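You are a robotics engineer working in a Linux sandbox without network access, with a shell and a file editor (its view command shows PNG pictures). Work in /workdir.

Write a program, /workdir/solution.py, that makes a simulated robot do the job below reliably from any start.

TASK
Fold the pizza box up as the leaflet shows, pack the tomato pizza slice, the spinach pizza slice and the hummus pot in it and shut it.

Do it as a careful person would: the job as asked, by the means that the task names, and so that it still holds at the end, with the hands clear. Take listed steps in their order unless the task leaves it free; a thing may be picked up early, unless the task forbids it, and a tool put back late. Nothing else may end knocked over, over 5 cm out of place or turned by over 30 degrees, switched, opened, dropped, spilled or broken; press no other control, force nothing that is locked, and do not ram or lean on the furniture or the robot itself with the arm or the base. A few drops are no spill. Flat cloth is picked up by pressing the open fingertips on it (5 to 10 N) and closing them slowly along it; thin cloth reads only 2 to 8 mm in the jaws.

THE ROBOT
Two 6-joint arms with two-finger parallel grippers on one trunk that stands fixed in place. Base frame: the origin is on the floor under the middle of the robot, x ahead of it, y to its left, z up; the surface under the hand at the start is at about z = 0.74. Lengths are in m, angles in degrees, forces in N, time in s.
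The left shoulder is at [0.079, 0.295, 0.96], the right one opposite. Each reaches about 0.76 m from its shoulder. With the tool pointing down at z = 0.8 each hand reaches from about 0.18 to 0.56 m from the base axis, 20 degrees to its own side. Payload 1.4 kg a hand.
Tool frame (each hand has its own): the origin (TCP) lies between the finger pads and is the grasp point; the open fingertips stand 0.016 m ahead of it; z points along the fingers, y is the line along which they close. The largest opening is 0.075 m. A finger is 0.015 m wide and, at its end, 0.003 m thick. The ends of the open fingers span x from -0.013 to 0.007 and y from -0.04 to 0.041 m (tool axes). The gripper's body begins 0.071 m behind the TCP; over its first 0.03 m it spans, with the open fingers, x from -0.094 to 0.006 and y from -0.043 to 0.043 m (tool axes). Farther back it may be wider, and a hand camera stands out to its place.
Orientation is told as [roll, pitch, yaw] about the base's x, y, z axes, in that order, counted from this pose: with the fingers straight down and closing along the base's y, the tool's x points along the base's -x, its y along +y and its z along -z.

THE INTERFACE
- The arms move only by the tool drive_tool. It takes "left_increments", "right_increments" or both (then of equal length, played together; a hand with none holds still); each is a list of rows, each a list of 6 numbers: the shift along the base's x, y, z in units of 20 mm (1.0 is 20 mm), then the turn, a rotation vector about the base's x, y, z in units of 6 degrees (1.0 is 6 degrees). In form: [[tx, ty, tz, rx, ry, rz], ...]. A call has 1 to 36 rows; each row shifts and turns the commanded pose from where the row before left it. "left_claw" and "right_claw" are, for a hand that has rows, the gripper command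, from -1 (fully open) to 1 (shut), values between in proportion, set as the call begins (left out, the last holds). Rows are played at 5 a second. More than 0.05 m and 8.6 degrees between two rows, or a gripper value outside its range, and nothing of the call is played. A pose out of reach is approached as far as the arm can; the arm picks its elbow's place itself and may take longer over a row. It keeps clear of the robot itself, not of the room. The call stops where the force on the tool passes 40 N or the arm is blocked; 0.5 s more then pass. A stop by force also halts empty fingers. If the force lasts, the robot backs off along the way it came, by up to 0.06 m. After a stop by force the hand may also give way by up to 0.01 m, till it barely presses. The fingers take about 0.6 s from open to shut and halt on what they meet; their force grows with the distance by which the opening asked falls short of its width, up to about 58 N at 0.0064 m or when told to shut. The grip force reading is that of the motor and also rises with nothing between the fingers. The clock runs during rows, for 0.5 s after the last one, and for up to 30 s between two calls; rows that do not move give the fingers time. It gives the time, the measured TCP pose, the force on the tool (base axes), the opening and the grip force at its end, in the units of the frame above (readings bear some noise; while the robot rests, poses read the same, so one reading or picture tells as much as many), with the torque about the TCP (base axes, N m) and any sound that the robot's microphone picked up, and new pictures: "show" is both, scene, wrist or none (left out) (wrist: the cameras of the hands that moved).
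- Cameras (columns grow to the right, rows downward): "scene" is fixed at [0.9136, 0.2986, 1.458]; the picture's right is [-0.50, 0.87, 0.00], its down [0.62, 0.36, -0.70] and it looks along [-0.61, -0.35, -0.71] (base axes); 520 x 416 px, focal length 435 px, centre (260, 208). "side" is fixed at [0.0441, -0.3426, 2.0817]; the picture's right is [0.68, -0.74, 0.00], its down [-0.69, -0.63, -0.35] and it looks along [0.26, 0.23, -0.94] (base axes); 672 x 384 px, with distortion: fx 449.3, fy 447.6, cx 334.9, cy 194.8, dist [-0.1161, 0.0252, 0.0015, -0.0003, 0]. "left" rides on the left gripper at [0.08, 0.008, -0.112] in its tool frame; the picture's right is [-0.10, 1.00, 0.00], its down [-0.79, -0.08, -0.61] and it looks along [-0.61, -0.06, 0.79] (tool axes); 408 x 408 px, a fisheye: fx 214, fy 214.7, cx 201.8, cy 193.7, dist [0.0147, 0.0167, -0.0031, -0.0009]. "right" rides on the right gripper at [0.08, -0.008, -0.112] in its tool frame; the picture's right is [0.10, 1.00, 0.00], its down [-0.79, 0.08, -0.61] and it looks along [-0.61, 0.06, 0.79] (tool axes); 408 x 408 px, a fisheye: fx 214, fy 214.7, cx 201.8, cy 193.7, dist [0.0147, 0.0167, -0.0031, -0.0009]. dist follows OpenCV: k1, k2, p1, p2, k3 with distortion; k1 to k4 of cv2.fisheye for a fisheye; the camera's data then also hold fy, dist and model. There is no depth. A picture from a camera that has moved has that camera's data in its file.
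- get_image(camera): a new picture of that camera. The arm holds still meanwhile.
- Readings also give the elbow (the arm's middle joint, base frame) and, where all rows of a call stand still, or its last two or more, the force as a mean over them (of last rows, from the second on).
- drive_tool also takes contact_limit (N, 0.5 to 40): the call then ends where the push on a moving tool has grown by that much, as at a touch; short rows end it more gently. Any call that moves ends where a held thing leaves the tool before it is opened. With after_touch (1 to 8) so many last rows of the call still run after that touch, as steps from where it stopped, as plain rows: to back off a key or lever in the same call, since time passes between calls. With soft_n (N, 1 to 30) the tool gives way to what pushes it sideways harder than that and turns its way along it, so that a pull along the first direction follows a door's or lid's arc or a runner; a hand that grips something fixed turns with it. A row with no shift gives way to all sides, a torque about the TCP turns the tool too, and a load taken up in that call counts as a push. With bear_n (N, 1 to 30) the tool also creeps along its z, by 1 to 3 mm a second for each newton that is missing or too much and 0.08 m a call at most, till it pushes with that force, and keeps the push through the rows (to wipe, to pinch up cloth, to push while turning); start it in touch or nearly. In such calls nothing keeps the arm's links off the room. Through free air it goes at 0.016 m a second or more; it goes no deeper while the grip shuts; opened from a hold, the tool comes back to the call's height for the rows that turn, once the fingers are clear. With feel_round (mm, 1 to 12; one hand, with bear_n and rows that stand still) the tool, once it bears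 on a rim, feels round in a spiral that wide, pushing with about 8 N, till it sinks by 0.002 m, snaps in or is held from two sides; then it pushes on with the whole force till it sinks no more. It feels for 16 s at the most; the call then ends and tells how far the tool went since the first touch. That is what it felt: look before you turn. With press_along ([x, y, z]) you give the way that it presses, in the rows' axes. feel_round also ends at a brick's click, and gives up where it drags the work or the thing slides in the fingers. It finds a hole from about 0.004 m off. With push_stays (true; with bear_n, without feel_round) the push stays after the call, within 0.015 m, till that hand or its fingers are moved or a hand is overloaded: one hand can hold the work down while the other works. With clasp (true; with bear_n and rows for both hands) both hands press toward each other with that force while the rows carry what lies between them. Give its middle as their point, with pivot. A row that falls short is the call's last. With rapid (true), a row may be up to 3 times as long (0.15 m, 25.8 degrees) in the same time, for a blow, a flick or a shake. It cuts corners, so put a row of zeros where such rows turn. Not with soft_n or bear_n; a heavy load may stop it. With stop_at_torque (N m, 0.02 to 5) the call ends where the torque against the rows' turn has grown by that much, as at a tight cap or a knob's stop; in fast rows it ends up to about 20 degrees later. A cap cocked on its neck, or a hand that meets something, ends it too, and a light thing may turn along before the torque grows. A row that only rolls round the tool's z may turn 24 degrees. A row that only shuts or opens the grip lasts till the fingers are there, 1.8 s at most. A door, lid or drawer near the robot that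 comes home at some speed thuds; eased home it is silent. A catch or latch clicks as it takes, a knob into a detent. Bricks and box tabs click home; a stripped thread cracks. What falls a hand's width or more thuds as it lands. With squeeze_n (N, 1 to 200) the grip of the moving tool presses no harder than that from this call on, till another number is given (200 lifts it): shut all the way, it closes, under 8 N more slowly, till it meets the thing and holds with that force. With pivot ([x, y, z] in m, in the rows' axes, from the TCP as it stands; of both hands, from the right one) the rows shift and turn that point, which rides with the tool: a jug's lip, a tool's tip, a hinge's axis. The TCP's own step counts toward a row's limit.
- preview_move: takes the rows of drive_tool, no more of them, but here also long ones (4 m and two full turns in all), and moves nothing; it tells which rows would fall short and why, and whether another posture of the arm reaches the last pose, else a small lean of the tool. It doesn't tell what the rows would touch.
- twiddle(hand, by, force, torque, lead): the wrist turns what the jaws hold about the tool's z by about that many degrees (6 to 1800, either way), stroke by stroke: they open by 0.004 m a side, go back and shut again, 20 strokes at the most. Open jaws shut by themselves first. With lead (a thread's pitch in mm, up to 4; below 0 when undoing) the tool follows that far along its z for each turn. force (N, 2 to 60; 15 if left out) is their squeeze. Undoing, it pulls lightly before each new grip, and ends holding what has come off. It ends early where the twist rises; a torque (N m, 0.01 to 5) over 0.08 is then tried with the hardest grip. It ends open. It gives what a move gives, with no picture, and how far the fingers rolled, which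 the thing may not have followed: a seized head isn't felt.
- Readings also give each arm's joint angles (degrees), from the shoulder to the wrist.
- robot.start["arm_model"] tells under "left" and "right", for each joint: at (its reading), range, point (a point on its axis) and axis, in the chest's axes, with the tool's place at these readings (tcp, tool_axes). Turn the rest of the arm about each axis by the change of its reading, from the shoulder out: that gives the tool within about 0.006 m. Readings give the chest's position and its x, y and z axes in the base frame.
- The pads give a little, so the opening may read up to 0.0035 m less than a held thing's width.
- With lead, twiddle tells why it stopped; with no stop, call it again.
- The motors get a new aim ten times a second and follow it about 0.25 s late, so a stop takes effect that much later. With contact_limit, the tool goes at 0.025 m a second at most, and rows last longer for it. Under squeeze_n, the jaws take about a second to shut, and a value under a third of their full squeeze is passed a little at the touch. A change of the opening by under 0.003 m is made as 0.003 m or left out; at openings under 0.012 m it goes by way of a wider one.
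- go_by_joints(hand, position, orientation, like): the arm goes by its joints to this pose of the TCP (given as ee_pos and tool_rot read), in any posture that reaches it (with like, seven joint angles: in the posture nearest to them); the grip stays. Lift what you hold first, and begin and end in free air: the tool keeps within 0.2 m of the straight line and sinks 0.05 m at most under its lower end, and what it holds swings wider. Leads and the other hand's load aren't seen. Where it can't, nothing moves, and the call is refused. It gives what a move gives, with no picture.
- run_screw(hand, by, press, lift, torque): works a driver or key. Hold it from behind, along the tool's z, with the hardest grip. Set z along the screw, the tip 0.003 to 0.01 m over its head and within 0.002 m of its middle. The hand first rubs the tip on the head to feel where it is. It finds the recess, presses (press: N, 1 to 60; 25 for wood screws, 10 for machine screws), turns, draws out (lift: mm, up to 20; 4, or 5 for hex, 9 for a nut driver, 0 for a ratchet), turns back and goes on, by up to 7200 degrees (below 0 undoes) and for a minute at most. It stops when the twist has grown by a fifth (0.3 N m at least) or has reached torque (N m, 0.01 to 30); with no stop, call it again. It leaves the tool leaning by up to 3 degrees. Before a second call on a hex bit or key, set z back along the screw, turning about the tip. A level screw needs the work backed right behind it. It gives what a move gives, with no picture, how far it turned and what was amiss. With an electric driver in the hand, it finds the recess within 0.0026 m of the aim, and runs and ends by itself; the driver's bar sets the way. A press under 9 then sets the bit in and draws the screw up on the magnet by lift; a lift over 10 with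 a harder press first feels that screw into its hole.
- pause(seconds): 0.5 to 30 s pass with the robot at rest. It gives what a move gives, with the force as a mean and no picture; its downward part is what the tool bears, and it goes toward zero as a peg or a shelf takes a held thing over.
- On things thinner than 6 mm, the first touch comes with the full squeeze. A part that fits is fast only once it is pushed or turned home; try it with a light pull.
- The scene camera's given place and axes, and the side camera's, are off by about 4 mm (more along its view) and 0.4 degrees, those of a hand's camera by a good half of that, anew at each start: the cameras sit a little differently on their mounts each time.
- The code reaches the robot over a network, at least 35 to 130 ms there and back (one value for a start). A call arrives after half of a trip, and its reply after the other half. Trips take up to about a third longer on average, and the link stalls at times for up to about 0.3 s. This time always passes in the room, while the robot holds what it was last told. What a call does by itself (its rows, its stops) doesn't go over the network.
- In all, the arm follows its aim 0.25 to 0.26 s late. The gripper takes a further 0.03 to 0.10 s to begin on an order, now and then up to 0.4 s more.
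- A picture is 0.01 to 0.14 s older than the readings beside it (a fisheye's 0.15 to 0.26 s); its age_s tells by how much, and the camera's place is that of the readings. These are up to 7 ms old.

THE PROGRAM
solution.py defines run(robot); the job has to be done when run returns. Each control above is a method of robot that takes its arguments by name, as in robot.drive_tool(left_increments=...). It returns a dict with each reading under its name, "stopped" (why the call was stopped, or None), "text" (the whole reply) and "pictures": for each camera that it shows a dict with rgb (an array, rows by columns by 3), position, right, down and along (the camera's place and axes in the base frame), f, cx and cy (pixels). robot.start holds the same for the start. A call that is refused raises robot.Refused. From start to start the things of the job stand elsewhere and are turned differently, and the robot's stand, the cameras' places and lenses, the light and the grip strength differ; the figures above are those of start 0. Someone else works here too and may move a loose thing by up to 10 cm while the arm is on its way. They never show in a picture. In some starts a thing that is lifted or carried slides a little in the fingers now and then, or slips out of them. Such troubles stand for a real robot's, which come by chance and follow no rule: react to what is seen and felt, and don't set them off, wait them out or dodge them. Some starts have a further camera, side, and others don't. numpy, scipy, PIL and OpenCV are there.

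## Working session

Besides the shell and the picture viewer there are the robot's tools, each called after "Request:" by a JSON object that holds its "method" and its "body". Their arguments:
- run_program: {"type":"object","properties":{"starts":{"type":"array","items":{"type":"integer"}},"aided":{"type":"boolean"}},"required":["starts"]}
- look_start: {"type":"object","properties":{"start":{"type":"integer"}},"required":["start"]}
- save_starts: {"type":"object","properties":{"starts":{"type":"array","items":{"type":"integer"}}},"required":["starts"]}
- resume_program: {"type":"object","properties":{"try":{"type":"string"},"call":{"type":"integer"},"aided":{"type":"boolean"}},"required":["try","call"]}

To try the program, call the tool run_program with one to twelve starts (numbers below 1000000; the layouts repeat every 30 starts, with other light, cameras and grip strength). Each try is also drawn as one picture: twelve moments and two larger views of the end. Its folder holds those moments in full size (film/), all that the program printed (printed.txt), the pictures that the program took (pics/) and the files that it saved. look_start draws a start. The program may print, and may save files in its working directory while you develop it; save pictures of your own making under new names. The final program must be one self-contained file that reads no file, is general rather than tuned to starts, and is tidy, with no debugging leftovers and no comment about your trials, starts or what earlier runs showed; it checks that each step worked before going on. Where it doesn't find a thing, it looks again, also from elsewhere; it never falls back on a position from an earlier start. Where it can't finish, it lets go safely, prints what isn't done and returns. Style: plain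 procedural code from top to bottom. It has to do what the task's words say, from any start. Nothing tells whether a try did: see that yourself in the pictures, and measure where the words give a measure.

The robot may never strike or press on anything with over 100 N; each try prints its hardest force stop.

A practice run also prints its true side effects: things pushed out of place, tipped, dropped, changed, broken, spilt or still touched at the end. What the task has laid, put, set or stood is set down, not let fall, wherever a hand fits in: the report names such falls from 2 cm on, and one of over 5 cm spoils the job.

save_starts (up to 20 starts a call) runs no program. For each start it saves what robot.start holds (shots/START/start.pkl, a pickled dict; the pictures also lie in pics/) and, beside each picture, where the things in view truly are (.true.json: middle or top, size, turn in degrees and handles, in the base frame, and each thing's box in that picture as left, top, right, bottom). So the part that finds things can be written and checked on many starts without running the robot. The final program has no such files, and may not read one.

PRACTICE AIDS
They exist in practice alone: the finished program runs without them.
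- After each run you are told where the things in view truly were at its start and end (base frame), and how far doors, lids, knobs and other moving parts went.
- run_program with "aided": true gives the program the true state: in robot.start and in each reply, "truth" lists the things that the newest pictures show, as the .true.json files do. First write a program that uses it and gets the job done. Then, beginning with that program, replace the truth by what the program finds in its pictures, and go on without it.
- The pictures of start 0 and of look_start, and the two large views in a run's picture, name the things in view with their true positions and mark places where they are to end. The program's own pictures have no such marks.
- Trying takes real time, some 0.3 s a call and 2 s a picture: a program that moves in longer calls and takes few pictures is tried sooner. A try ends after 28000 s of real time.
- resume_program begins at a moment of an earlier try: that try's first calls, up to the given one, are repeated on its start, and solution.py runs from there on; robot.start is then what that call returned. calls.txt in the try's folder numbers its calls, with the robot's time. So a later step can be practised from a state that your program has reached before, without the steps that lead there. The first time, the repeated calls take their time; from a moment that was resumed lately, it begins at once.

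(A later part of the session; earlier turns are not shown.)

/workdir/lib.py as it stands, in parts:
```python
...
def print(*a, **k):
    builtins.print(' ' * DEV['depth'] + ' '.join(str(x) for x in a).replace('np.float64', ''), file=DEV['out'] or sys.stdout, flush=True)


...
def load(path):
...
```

```bash
cd /workdir && cat src/c_arm.py
```

```text
from b_track import *


# ---------------------------------------------------------------- the arms

HANDS = ("left", "right")
OTHER = dict(zip(HANDS, HANDS[::-1]))
JOINTS = [0, 1, 3, 4, 5, 6]
STIFFNESS = np.array([80.0, 80, 80, 10, 10, 10])       # N m per radian
FLEX = np.array([0.03, 0.035, 0.065, 0.065, 0.1, 0])   # the share of a joint's give that its reading misses
MOST_LEAD = 15.0                                       # degrees by which a joint's command may lead
MOST_GAP = (0.106, 0.135)                              # m at the tool, under a weak and a strong push; more counts as blocked
STRETCHED, BENT, STEADY = 24.0, 42.0, 60.0             # degrees: the straightest elbow to reach, to grasp and not to tremble
TIP = (0, 0, 16)                                       # mm: between the fingertips, in the tool's frame
WIDEST = 75.0                                          # mm
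TABLE = 0.74
SHORTFALL = re.compile(r"out of reach.*\(row (\d+): (.*); short by ([\d.]+) m and ([\d.]+) degrees")

world = {}                                             # the robot, its last reply and all that is known of the scene


class Halted(Exception):
    """A move ended against something, or what the hand worked on was not as it should be."""


class NotDone(Exception):
    """A step could not be finished."""


def start_arms(robot):
    reply = robot.start
    world.update(robot=robot, reply=reply, heard="")
    for hand in HANDS:
        model = reply["arm_model"][hand]
        chest = pose(reply["chest position"], np.array(reply["chest axes"]).T)
        u, _, vt = np.linalg.svd(chest[:3, :3] @ np.array(model["tool_axes"]).T)
        world[hand] = {
            "points": apply(chest, np.array(model["point"])[JOINTS]),
            "axes": np.array([unit(chest[:3, :3] @ model["axis"][k]) for k in JOINTS]),
            "at": np.array(model["at"])[JOINTS], "range": np.array(model["range"])[JOINTS],
            "tool": pose(apply(chest, model["tcp"]), u @ vt),
            "command": read_pose(reply, hand), "adrift": False,
            "offset": np.zeros(6),                     # true joint angles less those read
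            "lag": np.array([[0.33, 1.05, 0.45, 0.55, 0.75, 0.45],           # command less reading, turning up
                             [-0.37, -1.25, -0.85, -0.47, -0.8, -0.6]]),      # and turning down
            "push": np.zeros(6),                       # force and torque that the tool is asked to exert
        }
        world[hand]["range"][2, 0] = STRETCHED


def forward(hand, joints):
    """The tool's pose at these joint angles, and its Jacobian."""
    arm = world[hand]
    T, points, axes = np.eye(4), [], []
    for point, axis, angle in zip(arm["points"], arm["axes"], joints - arm["at"]):
        points.append(apply(T, point))
        axes.append(T[:3, :3] @ axis)
        T = T @ about(point, axis * angle)
    T = T @ arm["tool"]
    return T, np.hstack([np.cross(axes, T[:3, 3] - points), axes]).T


def pose_error(goal, T):
    return np.r_[goal[:3, 3] - T[:3, 3], cv2.Rodrigues(goal[:3, :3] @ T[:3, :3].T)[0].ravel()]


def solve(hand, goal, joints):
    """Joint angles for a tool pose, from a guess near by, and whether they meet it."""
    for _ in range(25):
        T, J = forward(hand, joints)
        error = pose_error(goal, T)
        if np.abs(error).max() < 2e-5:
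            return joints, True
        step = np.degrees(np.linalg.solve(J.T @ J + 1e-6 * np.eye(6), J.T @ error))
        joints = joints + step / max(1.0, np.abs(step).max() / 25)
    return joints, False


def reach_for(hand, goal, joints):
    """Joint angles for the next pose of a path; at the end of its reach, the tool leans rather than falls short."""
    limits = world[hand]["range"] + world[hand]["offset"][:, None] + [2, -2]
    found, met = solve(hand, goal, joints)
    if met and np.array_equal(found, np.clip(found, *limits.T)):
        return found
    weight = np.repeat([1, 0.04], 3)
    for _ in range(8):
        T, J = forward(hand, joints)
        error = pose_error(goal, T) * weight
        bounds = np.radians(limits.T - joints)
        joints = joints + 0.7 * np.degrees(lsq_linear(J * weight[:, None], error, bounds, "bvls").x)
    if np.linalg.norm(error) > 0.015:
        raise Halted("a pose is out of reach")
    return joints


def posture(hand, goal):
    """The joint readings at a pose; far out of range where it can't be reached."""
    arm = world[hand]
    way = goal[:3, 3] - arm["points"][0]
    heading = np.degrees(np.arctan2(way[1], way[0])) * np.sign(arm["axes"][0][2])
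    joints, met = solve(hand, goal, np.array([heading, 45.0, 90, 45, 90, 0]))
    return (joints - arm["offset"] + 180) % 360 - 180 if met else arm["range"][:, 0] - 90


def joint_room(hand, goal, elbow=STRETCHED):
    """By how many degrees the joints stay within their ranges at a pose; below zero where it is out of reach."""
    joints, limits = posture(hand, goal), world[hand]["range"]
    return min(*(joints - limits[:, 0]), *(limits[:, 1] - joints), joints[2] - elbow)


def read_joints(hand):
    reply = world["reply"]
    return solve(hand, read_pose(reply, hand), np.array(reply[hand + "_joint angles"])[JOINTS])[0]


def give(hand, joints, push):
    """How far each joint's command has to lead for the tool to push with this force and torque."""
    J = forward(hand, joints)[1]
    lead = J.T @ push / STIFFNESS
    gap = np.linalg.norm(J[:3] @ lead) + 1e-9
    most = np.interp(np.linalg.norm(push[:3]) * min(1, MOST_GAP[1] / gap), (20, 24), MOST_GAP)
    return np.degrees(lead) / max(1.0, np.degrees(np.abs(lead).max()) / MOST_LEAD, gap / most)


def lag(hand, way=0):
    """By how much the command has to lead for each joint to turn up (1), turn down (-1) or rest (0)."""
    up, down = world[hand]["lag"]
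    return (up + down + way * (up - down)) / 2


def true_joints(hand):
    joints = read_joints(hand) + world[hand]["offset"]
    return joints - FLEX * give(hand, joints, world[hand]["push"])


def true_pose(hand):
    return forward(hand, true_joints(hand))[0]


def correct(hand, T, joints):
    """Learn the joints' offsets from where the tool is found to be at these angles."""
    world[hand]["offset"] = world[hand]["offset"] + solve(hand, T, joints)[0] - joints


def opening(hand):
    return world["reply"][hand + "_opening"] * 1000


def wrench(T, at, force):
    """Force and torque about the TCP, for a force in the box's axes at a point of the tool (mm), and a torque if given."""
    load = (np.r_[force, 0, 0, 0][:6].reshape(2, 3) @ world["box"][:3, :3].T).ravel()
    return load + np.r_[0, 0, 0, np.cross(T[:3, :3] @ mm(*at), load[:3])]


def between(a, b, step, turn_step=4.0):
    """Poses from after a up to b, evenly spaced."""
    shift, spin = b[:3, 3] - a[:3, 3], turn_vector(b[:3, :3] @ a[:3, :3].T)
    count = int(max(1, np.ceil(np.linalg.norm(shift) / step), np.ceil(np.linalg.norm(spin) / turn_step)))
    return [pose(a[:3, 3] + shift * k / count, turn(spin * k / count) @ a[:3, :3]) for k in range(1, count + 1)]


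def command_pose(hand, joints):
    limits = world[hand]["range"]
    return forward(hand, np.clip(joints, limits[:, 0] + 1.5, limits[:, 1] - 1.5))[0]


def commands_for(hand, path, pushes):
    """Commands that make the soft, rubbing joints follow a path of true poses and exert the given pushes."""
    arm = world[hand]
    joints = [true_joints(hand)]
    for goal in path:
        joints.append(reach_for(hand, goal, joints[-1]))
    joints = np.array(joints)
    loads = [(1 + FLEX) * give(hand, q, push) for q, push in zip(joints, [arm["push"]] + pushes)]
    steps = np.diff(joints, axis=0)
    aims, lead = [], np.zeros(6)
    for k in range(len(steps)):
        ahead = steps[k:k + 3].sum(0) if k + 1 < len(steps) else steps[max(0, k - 2):].sum(0)
        lead = np.where(np.abs(ahead) > 0.06, np.sign(ahead), lead * 0.7)
        if k == 0:
            aims.append(joints[0] + lag(hand, 0.8 * lead) + loads[0])
        aims.append(joints[k + 1] + lag(hand, lead) + loads[k + 1])
    arm["push"] = pushes[-1]
    return [command_pose(hand, q - arm["offset"]) for q in aims], joints


def fell_short(hand, reply, poses):
    """After a row that the arm could not reach, note what is commanded now. Gives the poses left, moved off what was in the way."""
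    row, reason, far, angle = SHORTFALL.search(reply["text"]).groups()
    a, b = poses[int(row) - 1:int(row) + 1]
    step = pose_error(b, a)
    sizes = np.array([np.linalg.norm(step[:3]) * 1000, np.degrees(np.linalg.norm(step[3:]))])
    share = np.clip(1 - sizes @ [float(far) * 1000, float(angle)] / (sizes @ sizes + 1e-9), 0, 1)
    world[hand].update(command=pose(a[:3, 3] + share * step[:3], turn(share * np.degrees(step[3:])) @ a[:3, :3]), adrift=True)
    if "other arm" in reason:
        away = unit((true_pose(hand) - true_pose(OTHER[hand]))[:3, 3] * [1, 1, 0])
    else:
        away = np.array([1.0, 0, 0]) if "body" in reason else unit(world[hand]["points"][1] - b[:3, 3])
    return [pose(0.005 * away) @ T for T in poses[int(row):]]


def play(hand, poses, jaws=None, **options):
    """Send commanded poses to a hand. Gives whether all were played; a push that is only held up is no reason to halt."""
    arm, shortfalls = world[hand], 0
    bearing = arm["push"].any() or np.linalg.norm(arm["command"][:3, 3] - world["reply"][hand + "_ee_pos"]) > 0.03
    if jaws is not None:
        options[hand + "_claw"] = float(np.clip(1 - 2 * jaws / WIDEST, -1, 1))
    while poses:
        path = [arm["command"]]
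        for goal in poses:
            path += between(path[-1], goal, 0.045, 8.0)
        steps = [pose_error(b, a) for a, b in zip(path, path[1:37])]
        options[hand + "_increments"] = [np.r_[step[:3] / 0.02, np.degrees(step[3:]) / 6].round(5).tolist() for step in steps]
        arm["command"], poses = path[len(steps)], path[37:]
        reply = world["reply"] = world["robot"].drive_tool(**options)
        world["heard"] += " ".join(line for line in reply["text"].split("\n") if line.startswith("heard"))
        if reply["stopped"]:
            pushes = {one: world[one]["push"] for one in HANDS}
            for one in HANDS:
                world[one].update(command=read_pose(reply, one), push=np.zeros(6), adrift=True)
            if pushes[OTHER[hand]].any():
                lean_on(OTHER[hand], pushes[OTHER[hand]])
            if "left the tool" in reply["stopped"] or "blocked" in reply["stopped"] and bearing:
                return False
            raise Halted(reply["stopped"])
        if SHORTFALL.search(reply["text"]):
            poses, shortfalls = fell_short(hand, reply, path), shortfalls + 1
            if shortfalls > 6:
                raise Halted("a pose was out of reach")
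    return True


def restart_command(hand):
    """Make the commanded pose known again after the arm has stopped or fallen short of it."""
    reply = world["reply"]
    with suppress(world["robot"].Refused):
        world["reply"] = world["robot"].go_by_joints(hand=hand, position=reply[hand + "_ee_pos"], orientation=reply[hand + "_tool_rot"],
                                                     like=reply[hand + "_joint angles"])
        world[hand].update(command=read_pose(reply, hand), push=np.zeros(6), adrift=False)


def lean_on(hand, push):
    """Exert a force and torque from where the tool stands."""
    arm = world[hand]
    for _ in range(3):
        joints, arm["push"] = true_joints(hand), push
        if play(hand, [command_pose(hand, joints - arm["offset"] + lag(hand) + (1 + FLEX) * give(hand, joints, push))] * 2):
            return
    raise Halted("a push could not be kept up")


def follow(hand, path, push=(0, 0, 0), at=TIP, jaws=None, rest=1, fade=4, **options):
    """Take the tool along true poses, one a row, while its push (N, box axes) goes over to the given ones."""
    arm = world[hand]
    forces = np.broadcast_to(np.asarray(push, float), (len(path), np.shape(push)[-1]))
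    for _ in range(4):
        shares = np.minimum(1, np.arange(1, len(path) + 1) / min(len(path), fade))
        pushes = [arm["push"] * (1 - share) + share * wrench(T, at, force) for T, force, share in zip(path, forces, shares)]
        commands, joints = commands_for(hand, path, pushes)
        if play(hand, commands + commands[-1:] * rest, jaws, **options):
            return joints
        here = true_pose(hand)
        nearest = np.argmin([np.linalg.norm(pose_error(T, here) * [1, 1, 1, 0.1, 0.1, 0.1]) for T in path])
        left = np.minimum(np.arange(nearest, max(len(path), nearest + 3)), len(path) - 1)
        path, forces = [path[k] for k in left], forces[left]
    raise Halted("the move was cut short again and again")


def stay(hand, rows, push=(0, 0, 0), **options):
    follow(hand, [true_pose(hand)] * rows, push, **options)


def move(hand, *goals, step=0.02, **options):
    """Go through free air by way of these poses, easing in at the end, and learn how far the joints lag."""
    arm, path = world[hand], [true_pose(hand)]
    for goal in goals:
        if len(path) == 1 or np.abs(pose_error(goal, path[-1])).max() > 1e-4:
            path += between(path[-1], goal, step, 5.0)
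    last = pose_error(path[-1], path[-2])
    ending = [pose(path[-1][:3, 3] - last[:3] * f, turn(-np.degrees(last[3:]) * f) @ path[-1][:3, :3]) for f in (0.45, 0.15, 0)]
    joints = follow(hand, path[1:-1] + ending, **options)
    if len(joints) > 4 and joints[-4:, 2].min() > BENT + 12 and "push" not in options and not arm["adrift"]:
        reached = read_joints(hand)
        lead, last = solve(hand, arm["command"], reached)[0] - reached, joints[-1] - joints[-4]
        for j in np.where((np.abs(last) > 0.4) & (np.abs(last) < 5))[0]:
            way = int(last[j] < 0)
            if abs(lead[j] - arm["lag"][way, j]) < 1.0:
                arm["lag"][way, j] += 0.3 * np.clip(lead[j] - arm["lag"][way, j], -0.5, 0.5)


def settle(hand, goal, within=1.2):
    """Nudge the tool till it is within so many mm of its goal; a joint that has hardly any way to go is left alone."""
    arm = world[hand]
    weight = np.array([1000, 1000, 700, 60, 60, 40.0])
    for _ in range(5):
        joints = read_joints(hand)
        T, J = forward(hand, joints + arm["offset"])
        error = pose_error(goal, T) * weight
        if np.linalg.norm(error[:3]) < within and np.linalg.norm(error[3:]) < 1.5:
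            break
        used = np.ones(6, bool)
        while True:
            step = np.zeros(6)
            step[used] = np.degrees(np.linalg.lstsq(J[:, used] * weight[:, None], error, rcond=0.002)[0])
            size = np.where(used, np.abs(step), np.inf)
            if size.min() > 0.2 or used.sum() == 2:
                break
            used[size.argmin()] = False
        aims = [joints + f * step + lag(hand, g * np.sign(step)) for f, g in ((0, 0.6), (0.6, 0.9), (1, 0.95))]
        play(hand, [command_pose(hand, q) for q in aims])
    else:
        arm["adrift"] |= np.linalg.norm(error[:3]) > 4


def steer(hand, path, pushes, at=TIP, extra=(0, 0, 0), gain=0.5, **options):
    """Follow a short stretch in touch with the work. Gives the push to add on the next one, to make up what it fell short."""
    pushes = np.array(pushes, float)
    pushes[..., :3] += extra
    follow(hand, path, pushes, at, **options)
    T, J = forward(hand, true_joints(hand))
    J = J[:3] + np.cross(J[3:].T, T[:3, :3] @ mm(*at)).T
    short = apply(path[-1], mm(*at)) - apply(T, mm(*at))
    more = np.clip(gain * np.linalg.solve(J @ (J / STIFFNESS).T, short) @ world["box"][:3, :3], -1.5, 1.5)
    world[hand]["push"] = world[hand]["push"] + wrench(T, at, more)
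    return extra + more


# Poses over the box are given in mm in its frame.

def facing(yaw=0, lean=0, tilt=0):
    """The tool's axes: turned by yaw, its fingertips tilted away from the robot and then leant toward the front wall."""
    return turn([lean, 0, 0]) @ turn([0, -tilt, 0]) @ tool_matrix(0, 0, yaw)


def spot(point, axes, at=TIP, frame=None):
    """The tool's pose that has a point of it at a place over the box, or in another frame."""
    return (world["box"] if frame is None else frame) @ pose(mm(*point) - axes @ mm(*at), axes)


def where(hand, at=TIP):
    return apply(inverse(world["box"]) @ true_pose(hand), mm(*at)) * 1000


def raised(T, height):
    return pose(mm(0, 0, height)) @ T


def lifted(T, height):
    """The pose, raised if need be till the fingertips are so many mm over the table."""
    return raised(T, max(0, height - (apply(T, mm(*TIP))[2] - TABLE) * 1000))


def approach(hand, goal, height=105, **options):
    """Go to a pose by way of a safe height; the hand takes a half turn by way of its middle position."""
    way = [lifted(true_pose(hand), height), lifted(goal, height), goal]
    if world[hand]["adrift"]:
        move(hand, way[0])
        restart_command(hand)
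    if way[0][:3, 0] @ goal[:3, 0] < cosd(150):
        way.insert(1, pose((way[0] + way[1])[:3, 3] / 2 - mm(40, 0, 0), facing()))
    move(hand, *way, step=0.03, **options)


def stretches(way, rows):
    """The rows of numbers that lead evenly from each line of a table to the next."""
    way = np.array(way, float)
    return [np.linspace(a, b, rows + 1)[1:] for a, b in zip(way, way[1:])]
```

```bash
cd /workdir && cat > tmp/drags.py <<'EOF'
import sys,glob,re
for pat in sys.argv[1:]:
  for d in sorted(glob.glob('runs/'+pat)):
    try: L=open(d+'/out.txt').read().split('\n')
    except: continue
    cur=None
    for l in L:
        s=l.strip()
        if s.startswith('> draw_in'):
            cur=dict(name=s.split()[2],tips=[],J=[],touch='',z='')
        elif cur:
            if s.startswith('touch rating'): cur['z']=re.search(r'z \[(.*?)\]',s).group(1); cur['hand']='L' if 'left' in s else 'R'
            elif s.startswith('touch'): cur['touch']=s[6:]
            elif s.startswith('tip'):
                v=re.search(r'\[(.*?)\]',s).group(1).split(); cur['tips'].append(v[2]); cur['J'].append(s.split()[-1])
            elif s.startswith('dragged'):
                if cur['name']!='hummus':
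                    t=re.search(r'true \[(.*?)\]',s); tip=re.search(r'tip \[(.*?)\]',s).group(1).split()[2]
                    print(d[5:],cur['name'][:3],cur['hand'],'z',cur['z'].split(',')[2],'touch',cur['touch'],'dz',' '.join(cur['tips']),'J3',cur['J'][:1],cur['J'][-1:],'tipz',tip,'true',t.group(1).split(',')[2] if t else '')
                cur=None
EOF
python3 tmp/drags.py '120_start*' '117_start*' '114_start*' '112_start*' | tr -d "'" | head -70
```

```text
120_start31 tom L z  -0.9 touch 0.7 after 1 dz 0.4 0.5 -0.1 -0.1 -0.3 J3 [66] [83] tipz 756.5 true  0.747
120_start48 spi L z  -0.75 touch -3.5 after 2 dz 1.8 1.7 1.6 1.3 1.2 J3 [53] [76] tipz 755.6 true  0.747
120_start48 spi L z  -0.86 touch -2.9 after 1 dz 1. 0.8 0.8 0.7 0.6 J3 [64] [83] tipz 755.2 true  0.747
120_start48 spi L z  -0.81 touch -5.8 after 2 dz 2.3 2.3 2.6 2.5 2.5 J3 [67] [75] tipz 752.7 true  0.746
120_start54 spi L z  -0.9 touch -0.7 after 1 dz 0. 0.2 0.6 J3 [57] [54] tipz 755.9 true  0.747
120_start55 spi L z  -0.98 touch -5.1 after 2 dz 1.4 1.1 1.3 J3 [67] [71] tipz 752.3 true  0.747
120_start58 spi L z  -0.9 touch -2.3 after 2 dz 2.1 1.9 2.1 0.9 J3 [66] [70] tipz 754.5 true  0.747
120_start59 tom L z  -0.98 touch -6.4 after 2 dz 1.7 2. -0.5 J3 [125] [128] tipz 749.3 true  0.746
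120_start59 spi L z  -0.9 touch -5.4 after 2 dz 2.4 2.3 2. 2. 2.4 J3 [78] [92] tipz 753. true  0.746
117_start10 tom L z  -0.98 touch -1.1 after 1 dz 0.2 0.4 0.2 J3 [123] [127] tipz 755.3 true  0.747
117_start10 spi L z  -0.86 touch -1.5 after 2 dz 0.9 0.9 0.4 0.3 J3 [63] [75] tipz 755.8 true  0.747
117_start10 spi L z  -0.9 touch -0.9 after 1 dz 0.7 0.5 -0. -0. 0.1 J3 [66] [83] tipz 755.2 true  0.747
117_start11 spi L z  -0.98 touch -6.1 after 2 dz 1.1 1. 1.4 1. 1.1 J3 [93] [102] tipz 753.8 true  0.749
117_start11 spi L z  -0.98 touch -0.8 after 1 dz 1.4 1.7 0.6 J3 [113] [115] tipz 758.6 true  0.751
117_start11 spi L z  -0.98 touch 7.8 after 1 dz 1.4 0.7 0.9 J3 [101] [104] tipz 767.2 true  0.75
117_start11 spi L z  -0.98 touch 15.3 after 1 dz  J3 [] [] tipz 773.9 true  0.748
117_start11 spi L z  -0.98 touch -5.3 after 2 dz 1.9 1.1 1.5 J3 [104] [107] tipz 754.8 true  0.749
117_start11 spi L z  -0.86 touch 9.7 after 1 dz 1.3 1.1 -1.1 J3 [132] [134] tipz 767.2 true  0.748
117_start13 tom L z  -0.9 touch -2.6 after 2 dz 1.6 1.6 1.3 J3 [70] [73] tipz 754.7 true  0.747
117_start13 spi R z  -0.75 touch -2.6 after 2 dz 1.1 1.2 1.1 1.2 J3 [56] [68] tipz 756.6 true  0.747
117_start13 spi R z  -0.81 touch -3.3 after 2 dz 1.3 1.7 1.6 1.4 J3 [60] [70] tipz 755.8 true  0.747
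117_start13 spi L z  -0.81 touch 1.9 after 1 dz 1.3 1.2 J3 [63] [69] tipz 760.9 true  0.748
117_start13 spi R z  -0.81 touch -3.8 after 2 dz 1.7 1.5 1.4 1.4 1.3 J3 [56] [73] tipz 754.7 true  0.747
117_start13 spi L z  -0.9 touch -8.9 after 2 dz 2.1 2. 2.5 2.1 2.4 J3 [46] [72] tipz 749.4 true  0.746
117_start15 spi L z  -0.98 touch -3.3 after 1 dz 0. 0. 0.6 -0. J3 [150] [144] tipz 752.8 true  0.747
117_start15 spi L z  -0.98 touch -3.0 after 1 dz 0.4 0.7 0.5 0.9 0.4 J3 [147] [138] tipz 753.4 true  0.747
117_start5 spi L z  -0.98 touch -8.8 after 2 dz 1.5 1.3 1.2 1.2 1.7 J3 [94] [103] tipz 751.7 true  0.75
117_start5 spi L z  -0.9 touch -5.8 after 2 dz 1.4 1.4 0.7 J3 [119] [121] tipz 753.5 true  0.75
117_start5 spi L z  -0.98 touch -4.3 after 1 dz -0.2 -0.1 0. J3 [92] [88] tipz 754.3 true  0.75
117_start5 spi L z  -0.9 touch 8.5 after 1 dz 1.5 1.2 -0.6 J3 [114] [117] tipz 767.4 true  0.749
117_start5 spi L z  -0.98 touch -8.7 after 2 dz 0.9 1.1 1.3 J3 [94] [97] tipz 751.3 true  0.75
117_start5 spi L z  -0.95 touch -6.7 after 2 dz 1.8 1.6 1.4 1.6 J3 [97] [105] tipz 753.5 true  0.75
117_start5 spi L z  -0.98 touch -6.8 after 2 dz 1.2 1.3 1.4 J3 [93] [96] tipz 753.4 true  0.75
117_start5 spi L z  -0.95 touch -5.1 after 2 dz 1.1 1.3 0.9 0.9 J3 [97] [105] tipz 754.4 true  0.749
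117_start5 spi L z  -0.98 touch -1.6 after 1 dz 0.9 0.8 0.9 J3 [78] [82] tipz 758. true  0.749
117_start5 spi L z  -0.95 touch -7.2 after 2 dz 1.4 1.2 -0.4 J3 [94] [96] tipz 751. true  0.749
117_start5 spi L z  -0.9 touch -7.1 after 2 dz 1.4 1.4 1.3 1.4 1.2 J3 [98] [105] tipz 752.7 true  0.75
117_start5 spi L z  -0.9 touch -6.1 after 2 dz 0.1 0.2 -0. 0.2 J3 [95] [92] tipz 752.7 true  0.75
117_start9 spi L z  -0.98 touch -3.8 after 2 dz 0.6 1. 0.5 0.5 J3 [73] [87] tipz 752.8 true  0.747
117_start9 spi L z  -0.9 touch -0.3 after 1 dz 1. 0.6 0.7 0.7 0.7 J3 [118] [128] tipz 756.4 true  0.747
114_start1 tom L z  -0.9 touch 0.3 after 1 dz 1.2 1. 0.5 0.4 0.3 J3 [68] [84] tipz 756.6 true  0.747
114_start18 spi L z  -0.81 touch -5.4 after 2 dz 1.9 1.8 1.9 1.6 1.8 J3 [55] [75] tipz 754.2 true  0.747
114_start18 spi L z  -0.81 touch -5.4 after 2 dz 2.4 2.4 2.2 2.2 2.3 J3 [58] [76] tipz 752.8 true  0.747
114_start18 spi L z  -0.86 touch -5.8 after 2 dz 0.4 0.6 0.6 J3 [57] [55] tipz 752. true  0.747
114_start23 spi L z  -0.9 touch -3.6 after 2 dz 1.5 1.3 1.5 1.4 1.3 J3 [72] [91] tipz 753.7 true  0.747
114_start7 spi L z  -0.81 touch -4.0 after 2 dz 1.5 1.4 J3 [56] [62] tipz 755.7 true  0.747
114_start7 spi L z  -0.86 touch -8.3 after 2 dz 1.6 1.5 1.8 2. J3 [52] [63] tipz 751.8 true  0.747
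114_start7 spi L z  -0.81 touch -1.9 after 2 dz 1.9 1.6 J3 [55] [61] tipz 756.9 true  0.747
114_start7 spi L z  -0.9 touch -0.9 after 2 dz 1.7 1.5 J3 [63] [69] tipz 758.6 true  0.747
114_start7 spi L z  -0.9 touch -0.8 after 2 dz 1.1 0.8 J3 [63] [68] tipz 757.8 true  0.747
114_start7 spi L z  -0.86 touch -3.5 after 2 dz 1.6 1.8 1.9 1.3 1.9 J3 [56] [56] tipz 755.4 true  0.747
114_start7 spi L z  -0.86 touch -2.2 after 1 dz -0.1 0.5 0. 0.3 -0.1 J3 [66] [65] tipz 754.8 true  0.747
112_start13 tom L z  -0.9 touch 1.2 after 1 dz 1.3 1.7 1.1 1.2 J3 [70] [76] tipz 758.4 true  0.747
112_start13 tom L z  -0.9 touch 1.1 after 1 dz 1.6 1.3 1.3 1.1 1.2 J3 [77] [92] tipz 758.4 true  0.747
112_start13 spi R z  -0.74 touch -0.4 after 2 dz 0.7 0.7 0.6 0.5 0.7 0.1 J3 [56] [58] tipz 757.2 true  0.747
112_start13 spi L z  -0.64 touch -3.8 after 1 dz 2.5 2.5 2.3 -10.5 J3 [51] [54] tipz 742.7 true  0.748
112_start13 spi L z  -0.64 touch -6.1 after 2 dz 2.3 2.4 2.3 2.1 2.1 J3 [68] [85] tipz 754.4 true  0.747
112_start13 spi L z  -0.74 touch -6.3 after 2 dz 2.9 2.7 2.4 2.6 2.6 J3 [65] [83] tipz 754.4 true  0.747
112_start13 spi L z  -0.83 touch -7.2 after 2 dz 2.8 2.7 2.8 2.5 2.5 J3 [65] [82] tipz 752.5 true  0.747
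112_start13 spi L z  -0.9 touch -6.6 after 2 dz 2.8 2.7 2.6 2.6 2.6 J3 [64] [82] tipz 752. true  0.747
112_start13 spi L z  -0.95 touch -8.1 after 2 dz 2.8 2.9 2.8 2.9 3.3 J3 [58] [75] tipz 751.2 true  0.747
112_start18 spi L z  -0.64 touch 0.6 after 1 dz 1.6 1.5 -11.3 J3 [52] [65] tipz 745.2 true  0.748
112_start18 spi L z  -0.64 touch -1.8 after 1 dz 1.8 1.6 1.3 1.4 1.1 1.4 J3 [57] [79] tipz 757.6 true  0.747
112_start18 spi L z  -0.64 touch -1.1 after 1 dz 1.4 1.2 -3.9 -11.8 J3 [58] [76] tipz 742.8 true  0.748
112_start18 spi L z  -0.64 touch -3.4 after 2 dz 2.7 2.8 0.6 -10.5 J3 [59] [72] tipz 743.4 true  0.748
112_start18 spi L z  -0.64 touch -1.9 after 2 dz 2. 2.1 1.7 -11.1 J3 [59] [76] tipz 742.7 true  0.748
112_start18 spi L z  -0.64 touch -2.7 after 2 dz 2. 1.8 -0.3 -11.1 J3 [61] [74] tipz 743.4 true  0.748
112_start18 spi L z  -0.64 touch -2.9 after 2 dz 2.1 1.8 -2.6 -10.9 J3 [63] [76] tipz 743.5 true  0.748
112_start18 spi L z  -0.64 touch -2.2 after 1 dz 1.1 1.2 -2.5 -11.6 J3 [65] [77] tipz 743.5 true  0.748
112_start18 spi L z  -0.64 touch -3.4 after 2 dz 2.4 2.3 -0.9 -10.5 J3 [65] [78] tipz 743.5 true  0.748
```

```bash
cd /workdir && cat > tmp/lifts.py <<'EOF'
import sys,glob,pickle
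import numpy as np
np.set_printoptions(suppress=True,precision=0,linewidth=200)
for d in sorted(glob.glob('runs/'+sys.argv[1])):
    D=pickle.load(open(d+'/drive.pkl','rb'))
    seq=[];prev=-9
    for r in D:
        if r['hand']=='right' and any(l.startswith('first_lift') for l in r['line'][-2:]) and np.linalg.norm(r['push'][:3])>14:
            if r['call']>prev+1: seq.append([])
            prev=r['call']; seq[-1].append(r)
    for s in seq:
        st=[r for r in s if r['stopped']]
        if len(sys.argv)>2 and not st and max(np.linalg.norm(r['force']) for r in s)<float(sys.argv[2]): continue
        print(d[5:],s[0]['call'],'|F|',' '.join((('S' if 'force' in r['stopped'] else 'B') if r['stopped'] else f"{np.linalg.norm(r['force']):.0f}") for r in s),'gap',' '.join(f"{np.linalg.norm(r['gap']):.0f}" for r in s),'F',np.array(s[1]['force']),np.array(s[min(3,len(s)-1)]['force']))
EOF
python3 tmp/lifts.py '120_start*' 30 | head -50
```

```text
120_start30 461 |F| 23 22 21 19 19 17 15 B 11 gap 74 68 62 72 91 93 97 98 107 F [-3. -1. 21.] [ 0. -1. 19.]
120_start32 148 |F| 23 22 22 22 S gap 89 80 73 84 96 F [ 5.  1. 21.] [ 3. -0. 22.]
120_start32 180 |F| 22 21 22 21 S gap 90 78 76 86 98 F [ 1. -0. 21.] [ 3. -0. 21.]
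120_start32 207 |F| 22 20 21 22 20 18 14 12 B B B B gap 91 79 78 88 99 107 108 105 106 136 141 128 F [ 4.  1. 20.] [ 3. -0. 21.]
120_start48 205 |F| 24 22 22 22 S gap 88 82 74 82 93 F [ 0. -1. 22.] [ 3. -2. 22.]
120_start54 159 |F| 23 22 21 21 20 18 16 B B 20 gap 93 85 79 89 99 103 102 101 113 126 F [ 4. -1. 22.] [ 3. -0. 21.]
120_start54 180 |F| 23 21 21 20 21 16 15 B 24 22 gap 92 87 79 88 101 103 103 101 115 126 F [ 2.  0. 21.] [ 2. -1. 20.]
120_start54 463 |F| 22 26 21 21 19 18 15 B 12 gap 92 98 78 87 98 101 102 100 97 F [-3.  0. 26.] [ 3.  3. 21.]
120_start54 483 |F| 23 21 19 19 19 16 12 B B 18 24 gap 90 81 75 85 97 105 103 101 109 121 130 F [ 4.  0. 21.] [ 2.  1. 18.]
120_start55 128 |F| 22 22 22 20 20 17 16 13 B 18 gap 88 83 76 87 103 104 106 104 106 115 F [ 5.  0. 22.] [ 1. -0. 20.]
120_start56 113 |F| 23 21 22 22 19 18 16 B B 11 gap 86 76 75 85 96 104 106 105 117 118 F [ 3.  1. 21.] [-0. -1. 22.]
120_start59 111 |F| 22 25 23 22 S gap 89 93 74 84 96 F [-0. -0. 25.] [ 2. -2. 22.]
120_start59 156 |F| 24 22 22 22 S gap 88 83 75 84 95 F [ 3. -0. 22.] [ 2. -1. 22.]
```

```bash
cd /workdir && cat src/e_place.py; grep -n "station\|pinched\|rolled\|first_lift" runs/120_start{32,59,54}/out.txt | cut -c1-150 | head -70
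```

```text
from d_see import *


# ---------------------------------------------------------------- holding the box and sliding it to where it can be worked on

TRUNK = 0.187                                          # m: the least x for any part of a hand; more when it bears down
FOLLOWS = 0.8                                          # the share of a drag under the fingertips that the blank goes along


def press_down(hand, u, v, axes, press, jaws=0):
    """Set the fingertips on a flat part of the box and bear down on it."""
    approach(hand, spot((u, v, 95), axes), jaws=jaws, squeeze_n=200)
    look(hand)
    move(hand, spot((u, v, 15), axes))
    settle(hand, spot((u, v, 15), axes), 2)
    move(hand, spot((u, v, 4.5), axes), step=0.004, push=(0, 0, 0))
    follow(hand, [spot((u, v, 4.5), axes)] * 4, (0, 0, -press / 2))
    brace(hand, (0, 0, -press))
    if np.linalg.norm(where(hand) - (u, v, 4)) > 20:
        raise Halted("the hand did not come down on the box")


def brace(hand, force):
    lean_on(hand, wrench(true_pose(hand), TIP, force))


def let_up(hand, height=100):
    T = true_pose(hand)
    follow(hand, [T] * 4 + [raised(T, 3), raised(T, 8)])
    move(hand, lifted(T, height))


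def park(hand, **options):
    goal = over_table(0.3, 0.25 if hand == "left" else -0.28, 0.98, 15)
    if np.linalg.norm(true_pose(hand)[:3, 3] - goal[:3, 3]) > 0.02:
        approach(hand, goal, 225 if world["angles"]["back"] > 20 else 130, **options)


def hand_points(jaws):
    """Points on the outside of a hand, in the tool's frame."""
    side = np.array([(7, jaws / 2 + 3, 16), (7, jaws / 2 + 24, -55), (7, 43, -100), (-94, 43, -100), (-94, 43, -65), (-8, jaws / 2 + 3, 16)])
    face = np.linspace(side[[0, 5]], [(-14, jaws / 2 + 24, -55), (-38, jaws / 2 + 22, -55)], 6)
    camera = [(x, 20, z) for x in (66, 94) for z in (-98, -126)] + [(50, 5, -135), (25, 5, -155)]
    points = np.vstack([*np.linspace(side, np.roll(side, 1, 0), 6, endpoint=False), *face, camera, (-44, 40, -170), (-44, 45, -220)])
    return np.vstack([points, points * [1, -1, 1]]) / 1000


def trunk_gap(points):
    return 1000 * (points[points[:, 2] < 0.88, 0].min(initial=1) - TRUNK)


def clearance(things, points):
    """How many mm these points keep from the other things and from the wall."""
    return 1000 * min(things.query(points, distance_upper_bound=0.05)[0].min(), 0.05, points[:, 1].min() - world["wall"])


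# For each stage: the best place for the box (x, y, heading), a point of it that the table has to bear,
# and the hands' hardest poses there (hand, fingertips, yaw, lean, tilt, jaws).
STATIONS = {
    "start": ((0.38, -0.135, 8), (-104, 0), [
        ("right", (-114, 0, 0), 90, 0, 0, 50), ("right", (-110, 0, 20), 90, 0, -42, 50), ("right", (-117, -35, 5), 90, 28, 0, 75),
        ("left", (0, 60, 3), 0, -35, 12, 0), ("left", (0, 60, 95), 0, -35, 12, 0)]),
    "sides": ((0.38, -0.135, 8), (-60, 50), [
        ("right", (121, 0, 0), -90, 0, 0, 64), ("right", (121, 0, 40), -90, 0, 0, 64),
        ("right", (0, 166, 0), 0, 0, 0, 62), ("right", (0, 166, 40), 0, 0, 0, 62),
        ("right", (118, -35, 5), 90, 28, 0, 75), ("right", (-91, 0, 30), 90, 0, 0, 40), ("left", (-45, 50, 3), 0, -35, 0, 0)]),
    "ears": ((0.38, -0.135, 8), (-50, 0), [
        ("right", (88, 122, 31), -75, 0, 0, 50), ("right", (88, 122, 70), -75, 0, 0, 50), ("right", (100, -122, 70), 90, 0, 0, 50),
        ("right", (-92, -111, 31), -90, 0, 0, 50), ("right", (-100, 111, 31), 90, 0, 0, 50), ("right", (77, 36, 31), 72, 0, 0, 0),
        ("left", (55, 172, 3), 0, -42, 0, 0)]),
    "front": ((0.38, -0.135, 8), (-45, 80), [
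        ("left", (-10, 197, 2), 0, -30, 0, 0), ("left", (-10, 130, 5), 0, 27, 15, 0), ("left", (-10, 104, 35), 0, -40, 15, 75),
        ("left", (-10, 68, 25), 0, 0, 15, 36), ("left", (-10, 78, 100), 0, 0, 15, 36), ("left", (-10, 110, 105), 0, 5, 15, 36),
        ("right", (0, 78, 95), 90, 8, 0, 60), ("right", (-10, -35, 3), 0, 17, 0, 0)]),
    "near wing": ((0.38, -0.05, 6), (-104, -220), [
        ("right", (-105, -220, 18), 90, 0, -42, 42), ("right", (-107, -220, 0), 90, 0, 0, 42), ("right", (-107, -220, 95), 90, 0, 0, 42)]),
    "lid": ((0.38, -0.05, 6), (-75, -220), [
        ("right", (112, -220, 0), 90, 0, 0, 54), ("right", (112, -220, 40), 90, 0, 0, 54),
        ("right", (0, -309, 0), 0, 0, 0, 75), ("right", (-105, -187, 5), 90, 12, 0, 75), ("right", (-54, -304, 80), 0, 15, 30, 66),
        ("right", (-20, -57, 215), 0, -22, 30, 0), ("right", (-20, -210, 160), 0, -52, 30, 0),
        ("left", (0, -58, 3), 0, -20, 0, 0), ("left", (0, -58, 95), 0, -20, 0, 0), ("left", (0, -10, 3), 0, -27, 8, 0)]),
    "pack": ((0.38, -0.05, 6), (-70, 0), [
        ("left", (-21, -38, 5), 0, 0, 21, 55), ("left", (-21, -38, 75), 0, 0, 7, 55), ("left", (55, 16, 5), 0, 0, 23, 60),
        ("left", (55, 16, 75), 0, 0, 23, 60)]),
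    "shut": ((0.38, -0.05, 6), (-70, 0), [
        ("right", (0, -285, 205), 0, 15, 0, 0), ("right", (0, -280, 105), 0, 20, 0, 0), ("right", (0, -138, 90), 0, 45, 0, 75),
        ("right", (0, -38, 48), 0, 10, 0, 75), ("left", (0, 110, 38), 0, -33, 8, 0), ("left", (0, 70, 70), 0, -20, 8, 0)]),
}


def station_cost(stage, box, things, enough):
    """How ill a place for the box suits a stage: too near to things, the wall or the table's edge, or out of reach."""
    _, borne, poses = STATIONS[stage]
    edges, now = box_points(box), box_points(world["box"])
    way = np.vstack([box_points(T) for T in between(world["box"], box, 0.015, 5)])
    short = [3 * (10 - clearance(things, edges)), 4 * (min(6, clearance(things, now)) - clearance(things, way)),
             1000 * (edges[:, 0].max() - world["far limit"]), 12 - 1000 * (apply(box, mm(*borne, 0))[0] - world["near edge"])]
    cost = (np.maximum(0, short) ** 2).sum() / 2
    for hand, point, yaw, lean, tilt, jaws in poses:
        if cost < enough:
            T = spot(point, facing(yaw, lean, tilt), frame=box)
            points = apply(T, hand_points(jaws))
            cost += max(0, 2.5 * (10 - clearance(things, points)), 30 * (point[2] < 4) - trunk_gap(points)) ** 2 / 2
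            cost += min(100, max(0, 4 - joint_room(hand, T)) ** 2 + max(0, STEADY - posture(hand, T)[2]) ** 2 / 20)
    return cost


def room_needed(stage, box):
    """A search tree of the points that the box and the hands take up at a stage."""
    hands = [apply(spot(point, facing(*axes), frame=box), hand_points(jaws)) for _, point, *axes, jaws in STATIONS[stage][2]]
    return cKDTree(np.vstack([box_points(T) for T in between(world["box"], box, 0.015, 5)] + hands))


def choose_station(stage, things):
    """The place for the box that suits a stage best, and its cost; where it stands, unless another is clearly better."""
    best, scale = STATIONS[stage][0], (0.025, 0.035, 7)
    spins = np.arange(-6, 5) * 4.0 if wall_stands() else heading(world["box"]) - best[2]
    steps = np.stack(np.meshgrid(np.arange(-6, 10) * 0.01, np.arange(-12, 10) * 0.0125, spins), -1).reshape(-1, 3)
    chosen = world["box"]
    steps = np.vstack([steps, np.r_[chosen[:2, 3], heading(chosen)] - best])
    costs = ((steps / scale)[:, :2 + wall_stands()] ** 2).sum(1)
    least = 0.8 * costs[-1] + station_cost(stage, chosen, things, np.inf) - 3
    for k in np.argsort(costs):
        if costs[k] < least:
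            x, y, angle = best + steps[k]
            box = pose([x, y, TABLE], turn([0, 0, angle]))
            cost = costs[k] + station_cost(stage, box, things, least - costs[k])
            if cost < least:
                chosen, least = box, cost
    return chosen, least


def wall_stands():
    return world["angles"]["near side"] > 70


def carry_box(goal):
    """Pinch the near side wall and take the box to another place."""
    def at(z):
        return spot((-91.5 - 36 * cosd(world["angles"]["near side"]), 0, z), facing(90))

    approach("right", at(90), jaws=40, squeeze_n=200)
    look("right")
    move("right", at(31), step=0.01)
    settle("right", at(30), 2)
    follow("right", [at(30)] * 5, jaws=0, squeeze_n=40)
    grip = inverse(world["box"]) @ true_pose("right")
    try:
        follow("right", [T @ grip for T in between(world["box"], goal, 0.008, 2.5)])
        settle("right", goal @ grip, 2)
    finally:
        world["box"] = level(true_pose("right") @ inverse(grip))
    stay("right", 3, jaws=40, squeeze_n=200)
    move("right", lifted(true_pose("right"), 110))
    look("right", *world["cameras"], shift=0.008)


def slide_blank(goal):
    """Slide the flat blank along under the fingertips; it follows them only in part, and does not turn."""
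    press_down("right", -20, -25, facing(0, 0, 12), 8)
    T, way = true_pose("right"), (goal - world["box"])[:3, 3]
    follow("right", between(T, pose(way / FOLLOWS) @ T, 0.003), 3.3 * unit(way) @ world["box"][:3, :3] - [0, 0, 8], fade=1)
    world["box"] = level(pose((true_pose("right") - T)[:3, 3] * FOLLOWS) @ world["box"])
    let_up("right", 130)
    look("right", *world["cameras"], shift=0.005 + 0.3 * np.linalg.norm(way))


def place_box(stage):
    for _ in range(5):
        goal, cost = choose_station(stage, obstacles())
        if cost > 40 and make_room(stage, cost):
            continue
        if np.linalg.norm(pose_error(goal, world["box"]) * [1, 1, 1, 0.2, 0.2, 0.2]) < 0.008:
            break
        park("left")
        (carry_box if wall_stands() else slide_blank)(goal)
runs/120_start32/out.txt:11: station start 0.400 -0.135 17 cost 1, here 0
runs/120_start32/out.txt:16: > first_lift near side 0 5
runs/120_start32/out.txt:18:  pinched 3.7, inner finger at [-2.8  1.6 -0.4]
runs/120_start32/out.txt:19:  rolled [(3.4), (3.1), (2.8), (-20.7)]
runs/120_start32/out.txt:20: > first_lift near side 0
runs/120_start32/out.txt:22:  pinched 3.4, inner finger at [-3.7 -0.1 -1.5]
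runs/120_start32/out.txt:23:  rolled [(2.8), (2.5), (-2.7), (-3.6), (-3.6), (-3.9), (-5.0)]
runs/120_start32/out.txt:32: station sides 0.380 -0.135 8 cost 0, here 2
runs/120_start32/out.txt:36: > first_lift far side 0 5
runs/120_start32/out.txt:38:  pinched 3.7, inner finger at [-3.2  0.1  0. ]
runs/120_start32/out.txt:39:  rolled [(3.4), (3.1), (2.8), (-14.9), (-46.5)]
runs/120_start32/out.txt:40: > first_lift far side 0
runs/120_start32/out.txt:42:  pinched 4.8, inner finger at [-4.6  2.9  1.8]
runs/120_start32/out.txt:43:  gap [-63.3 -36.1 -62. ] turn [-9.2  5.4  0.1] lead [ 0.9  1.7 12.7 -6.5  7.1 -0.3] steps [1. 5. 6. 6. 0.] ['start_panel:
runs/120_start32/out.txt:50: > first_lift far side 0 5
runs/120_start32/out.txt:52:  pinched 1.9, inner finger at [-0.6 -1.8 -1.1]
runs/120_start32/out.txt:53:  gap [-65.5 -35.4 -63.4] turn [-9.1  5.9 -0.1] lead [ 0.9  1.8 12.8 -6.3  7.  -0.1] steps [2. 5. 6. 6. 0.] ['start_panel:
runs/120_start32/out.txt:60: > first_lift far side 0 5
runs/120_start32/out.txt:62:  pinched 1.4, inner finger at [-0.3 -1.3 -0.3]
runs/120_start32/out.txt:63:  gap [-77.6 -31.9 -64.2] turn [-8.6 10.6  1.5] lead [ 0.9  3.3  9.2  0.1  3.7 -2.9] steps [ 6.  7. 19. 18.  0.] ['start_p
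runs/120_start32/out.txt:65:  gap [-94.9 -35.6 -90.8] turn [-9.7 22.   1.4] lead [ 0.1  6.3  3.4 14.1  0.7 -2. ] steps [16. 26. 26. 32. 38.  0.] ['sta
runs/120_start32/out.txt:67:  gap [-99.  -34.7 -94.2] turn [-10.7  22.8   2.4] lead [ 0.5  6.3  3.4 15.1  0.9 -2.8] steps [16. 28. 28. 32. 38.  0.] ['
runs/120_start32/out.txt:69:  gap [-83.6 -34.8 -90.5] turn [-11.   21.5   1.4] lead [ 0.1  6.2  1.3 16.2  1.8 -2.8] steps [ 6. 27. 27. 37. 34.  0.] ['
runs/120_start32/out.txt:76: > first_lift inner 0 5
runs/120_start32/out.txt:78:  pinched 4.2, inner finger at [-3.6 -1.  -1.4]
runs/120_start32/out.txt:79:  rolled [(2.8), (2.8), (2.5), (2.5), (2.2), (1.0), (-3.9)]
runs/120_start32/out.txt:88: station ears 0.370 -0.185 12 cost 3, here 191
runs/120_start32/out.txt:108: station front 0.340 -0.148 4 cost 5, here 262
runs/120_start32/out.txt:162: station near wing 0.380 -0.050 6 cost 0, here 302
runs/120_start32/out.txt:166: > first_lift near wing -220 5
runs/120_start32/out.txt:168:  pinched 0.9, inner finger at [-0.7  1.9  0.9]
runs/120_start32/out.txt:169:  rolled [(0.9), (0.6), (0.3), (-2.9), (-2.9), (-3.2), (-3.8)]
runs/120_start32/out.txt:170: > first_lift far wing -220 5
runs/120_start32/out.txt:172:  pinched -3.2, inner finger at [2.4 2.5 0.4]
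runs/120_start32/out.txt:173:  rolled [(-3.8), (-40.6)]
runs/120_start32/out.txt:174: > first_lift far wing -220
runs/120_start32/out.txt:176:  pinched -3.5, inner finger at [2.9 2.7 0.7]
runs/120_start32/out.txt:177:  rolled [(-3.5), (-3.8), (-27.0)]
runs/120_start32/out.txt:178: > first_lift far wing -220 3
runs/120_start32/out.txt:180:  pinched 1.2, inner finger at [0.5 2.4 0.7]
runs/120_start32/out.txt:181:  rolled [(0.9), (0.6), (0.3), (-2.9), (-40.6)]
runs/120_start32/out.txt:182: > first_lift flap 0 5
runs/120_start32/out.txt:184:  pinched 4.6, inner finger at [-5.2  0.5 -0.2]
runs/120_start32/out.txt:185:  rolled [(4.4), (4.1), (3.8), (-2.6), (-2.9), (-2.9), (-2.9)]
runs/120_start32/out.txt:202: > first_lift far wing -220 5
runs/120_start32/out.txt:204:  pinched 1.7, inner finger at [-1.2 -0.2  0.3]
runs/120_start32/out.txt:205:  rolled [(0.6), (0.3), (-2.3), (-2.6), (-3.5), (-3.5), (-3.5)]
runs/120_start32/out.txt:233: station pack 0.380 -0.025 6 cost 1, here 8
runs/120_start32/out.txt:307: station shut 0.370 -0.050 10 cost 0, here 88
runs/120_start32/out.txt:311: station shut 0.370 -0.050 10 cost 0, here 15
runs/120_start32/out.txt:315: station shut 0.370 -0.050 10 cost 0, here 6
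runs/120_start59/out.txt:11: station start 0.390 -0.135 -25 cost 0, here 28
runs/120_start59/out.txt:16: > first_lift near side 0 5
runs/120_start59/out.txt:18:  pinched 4.2, inner finger at [-3.8  3.4  1.8]
runs/120_start59/out.txt:19:  rolled [(4.2), (3.8), (3.1), (-3.6), (-4.3), (-4.3), (-4.3)]
runs/120_start59/out.txt:28: station sides 0.380 -0.135 8 cost 0, here 278
runs/120_start59/out.txt:32: > first_lift far side 0 5
runs/120_start59/out.txt:34:  pinched 1.6, inner finger at [-4.2  1.7  0.6]
runs/120_start59/out.txt:35:  gap [-64.  -34.3 -62.6] turn [-9.4  5.8  0.4] lead [ 1.1  2.1 12.1 -6.   7.2 -0.1] steps [2. 4. 6. 6. 0.] ['start_panel:
runs/120_start59/out.txt:42: > first_lift far side 0 5
runs/120_start59/out.txt:44:  pinched -3.6, inner finger at [ 3.5 -1.2  2.5]
runs/120_start59/out.txt:45:  rolled [(-3.6), (-3.6), (-17.3), (-49.1)]
runs/120_start59/out.txt:46: > first_lift far side 0
runs/120_start59/out.txt:48:  pinched 3.1, inner finger at [-4.1  0.2  2.6]
runs/120_start59/out.txt:49:  gap [-63.8 -34.7 -61.2] turn [-9.2  5.4  0.4] lead [ 1.   1.9 12.7 -6.6  7.1 -0.3] steps [1. 5. 6. 6. 0.] ['start_panel:
runs/120_start59/out.txt:56: > first_lift far side 0 5
runs/120_start59/out.txt:58:  pinched -5.1, inner finger at [ 0.4 -0.9  1.4]
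runs/120_start59/out.txt:59:  rolled [(-5.1), (-5.1), (-23.6)]
runs/120_start59/out.txt:60: > first_lift far side 0
runs/120_start59/out.txt:62:  pinched -6.2, inner finger at [2.1 0.4 2.5]
```

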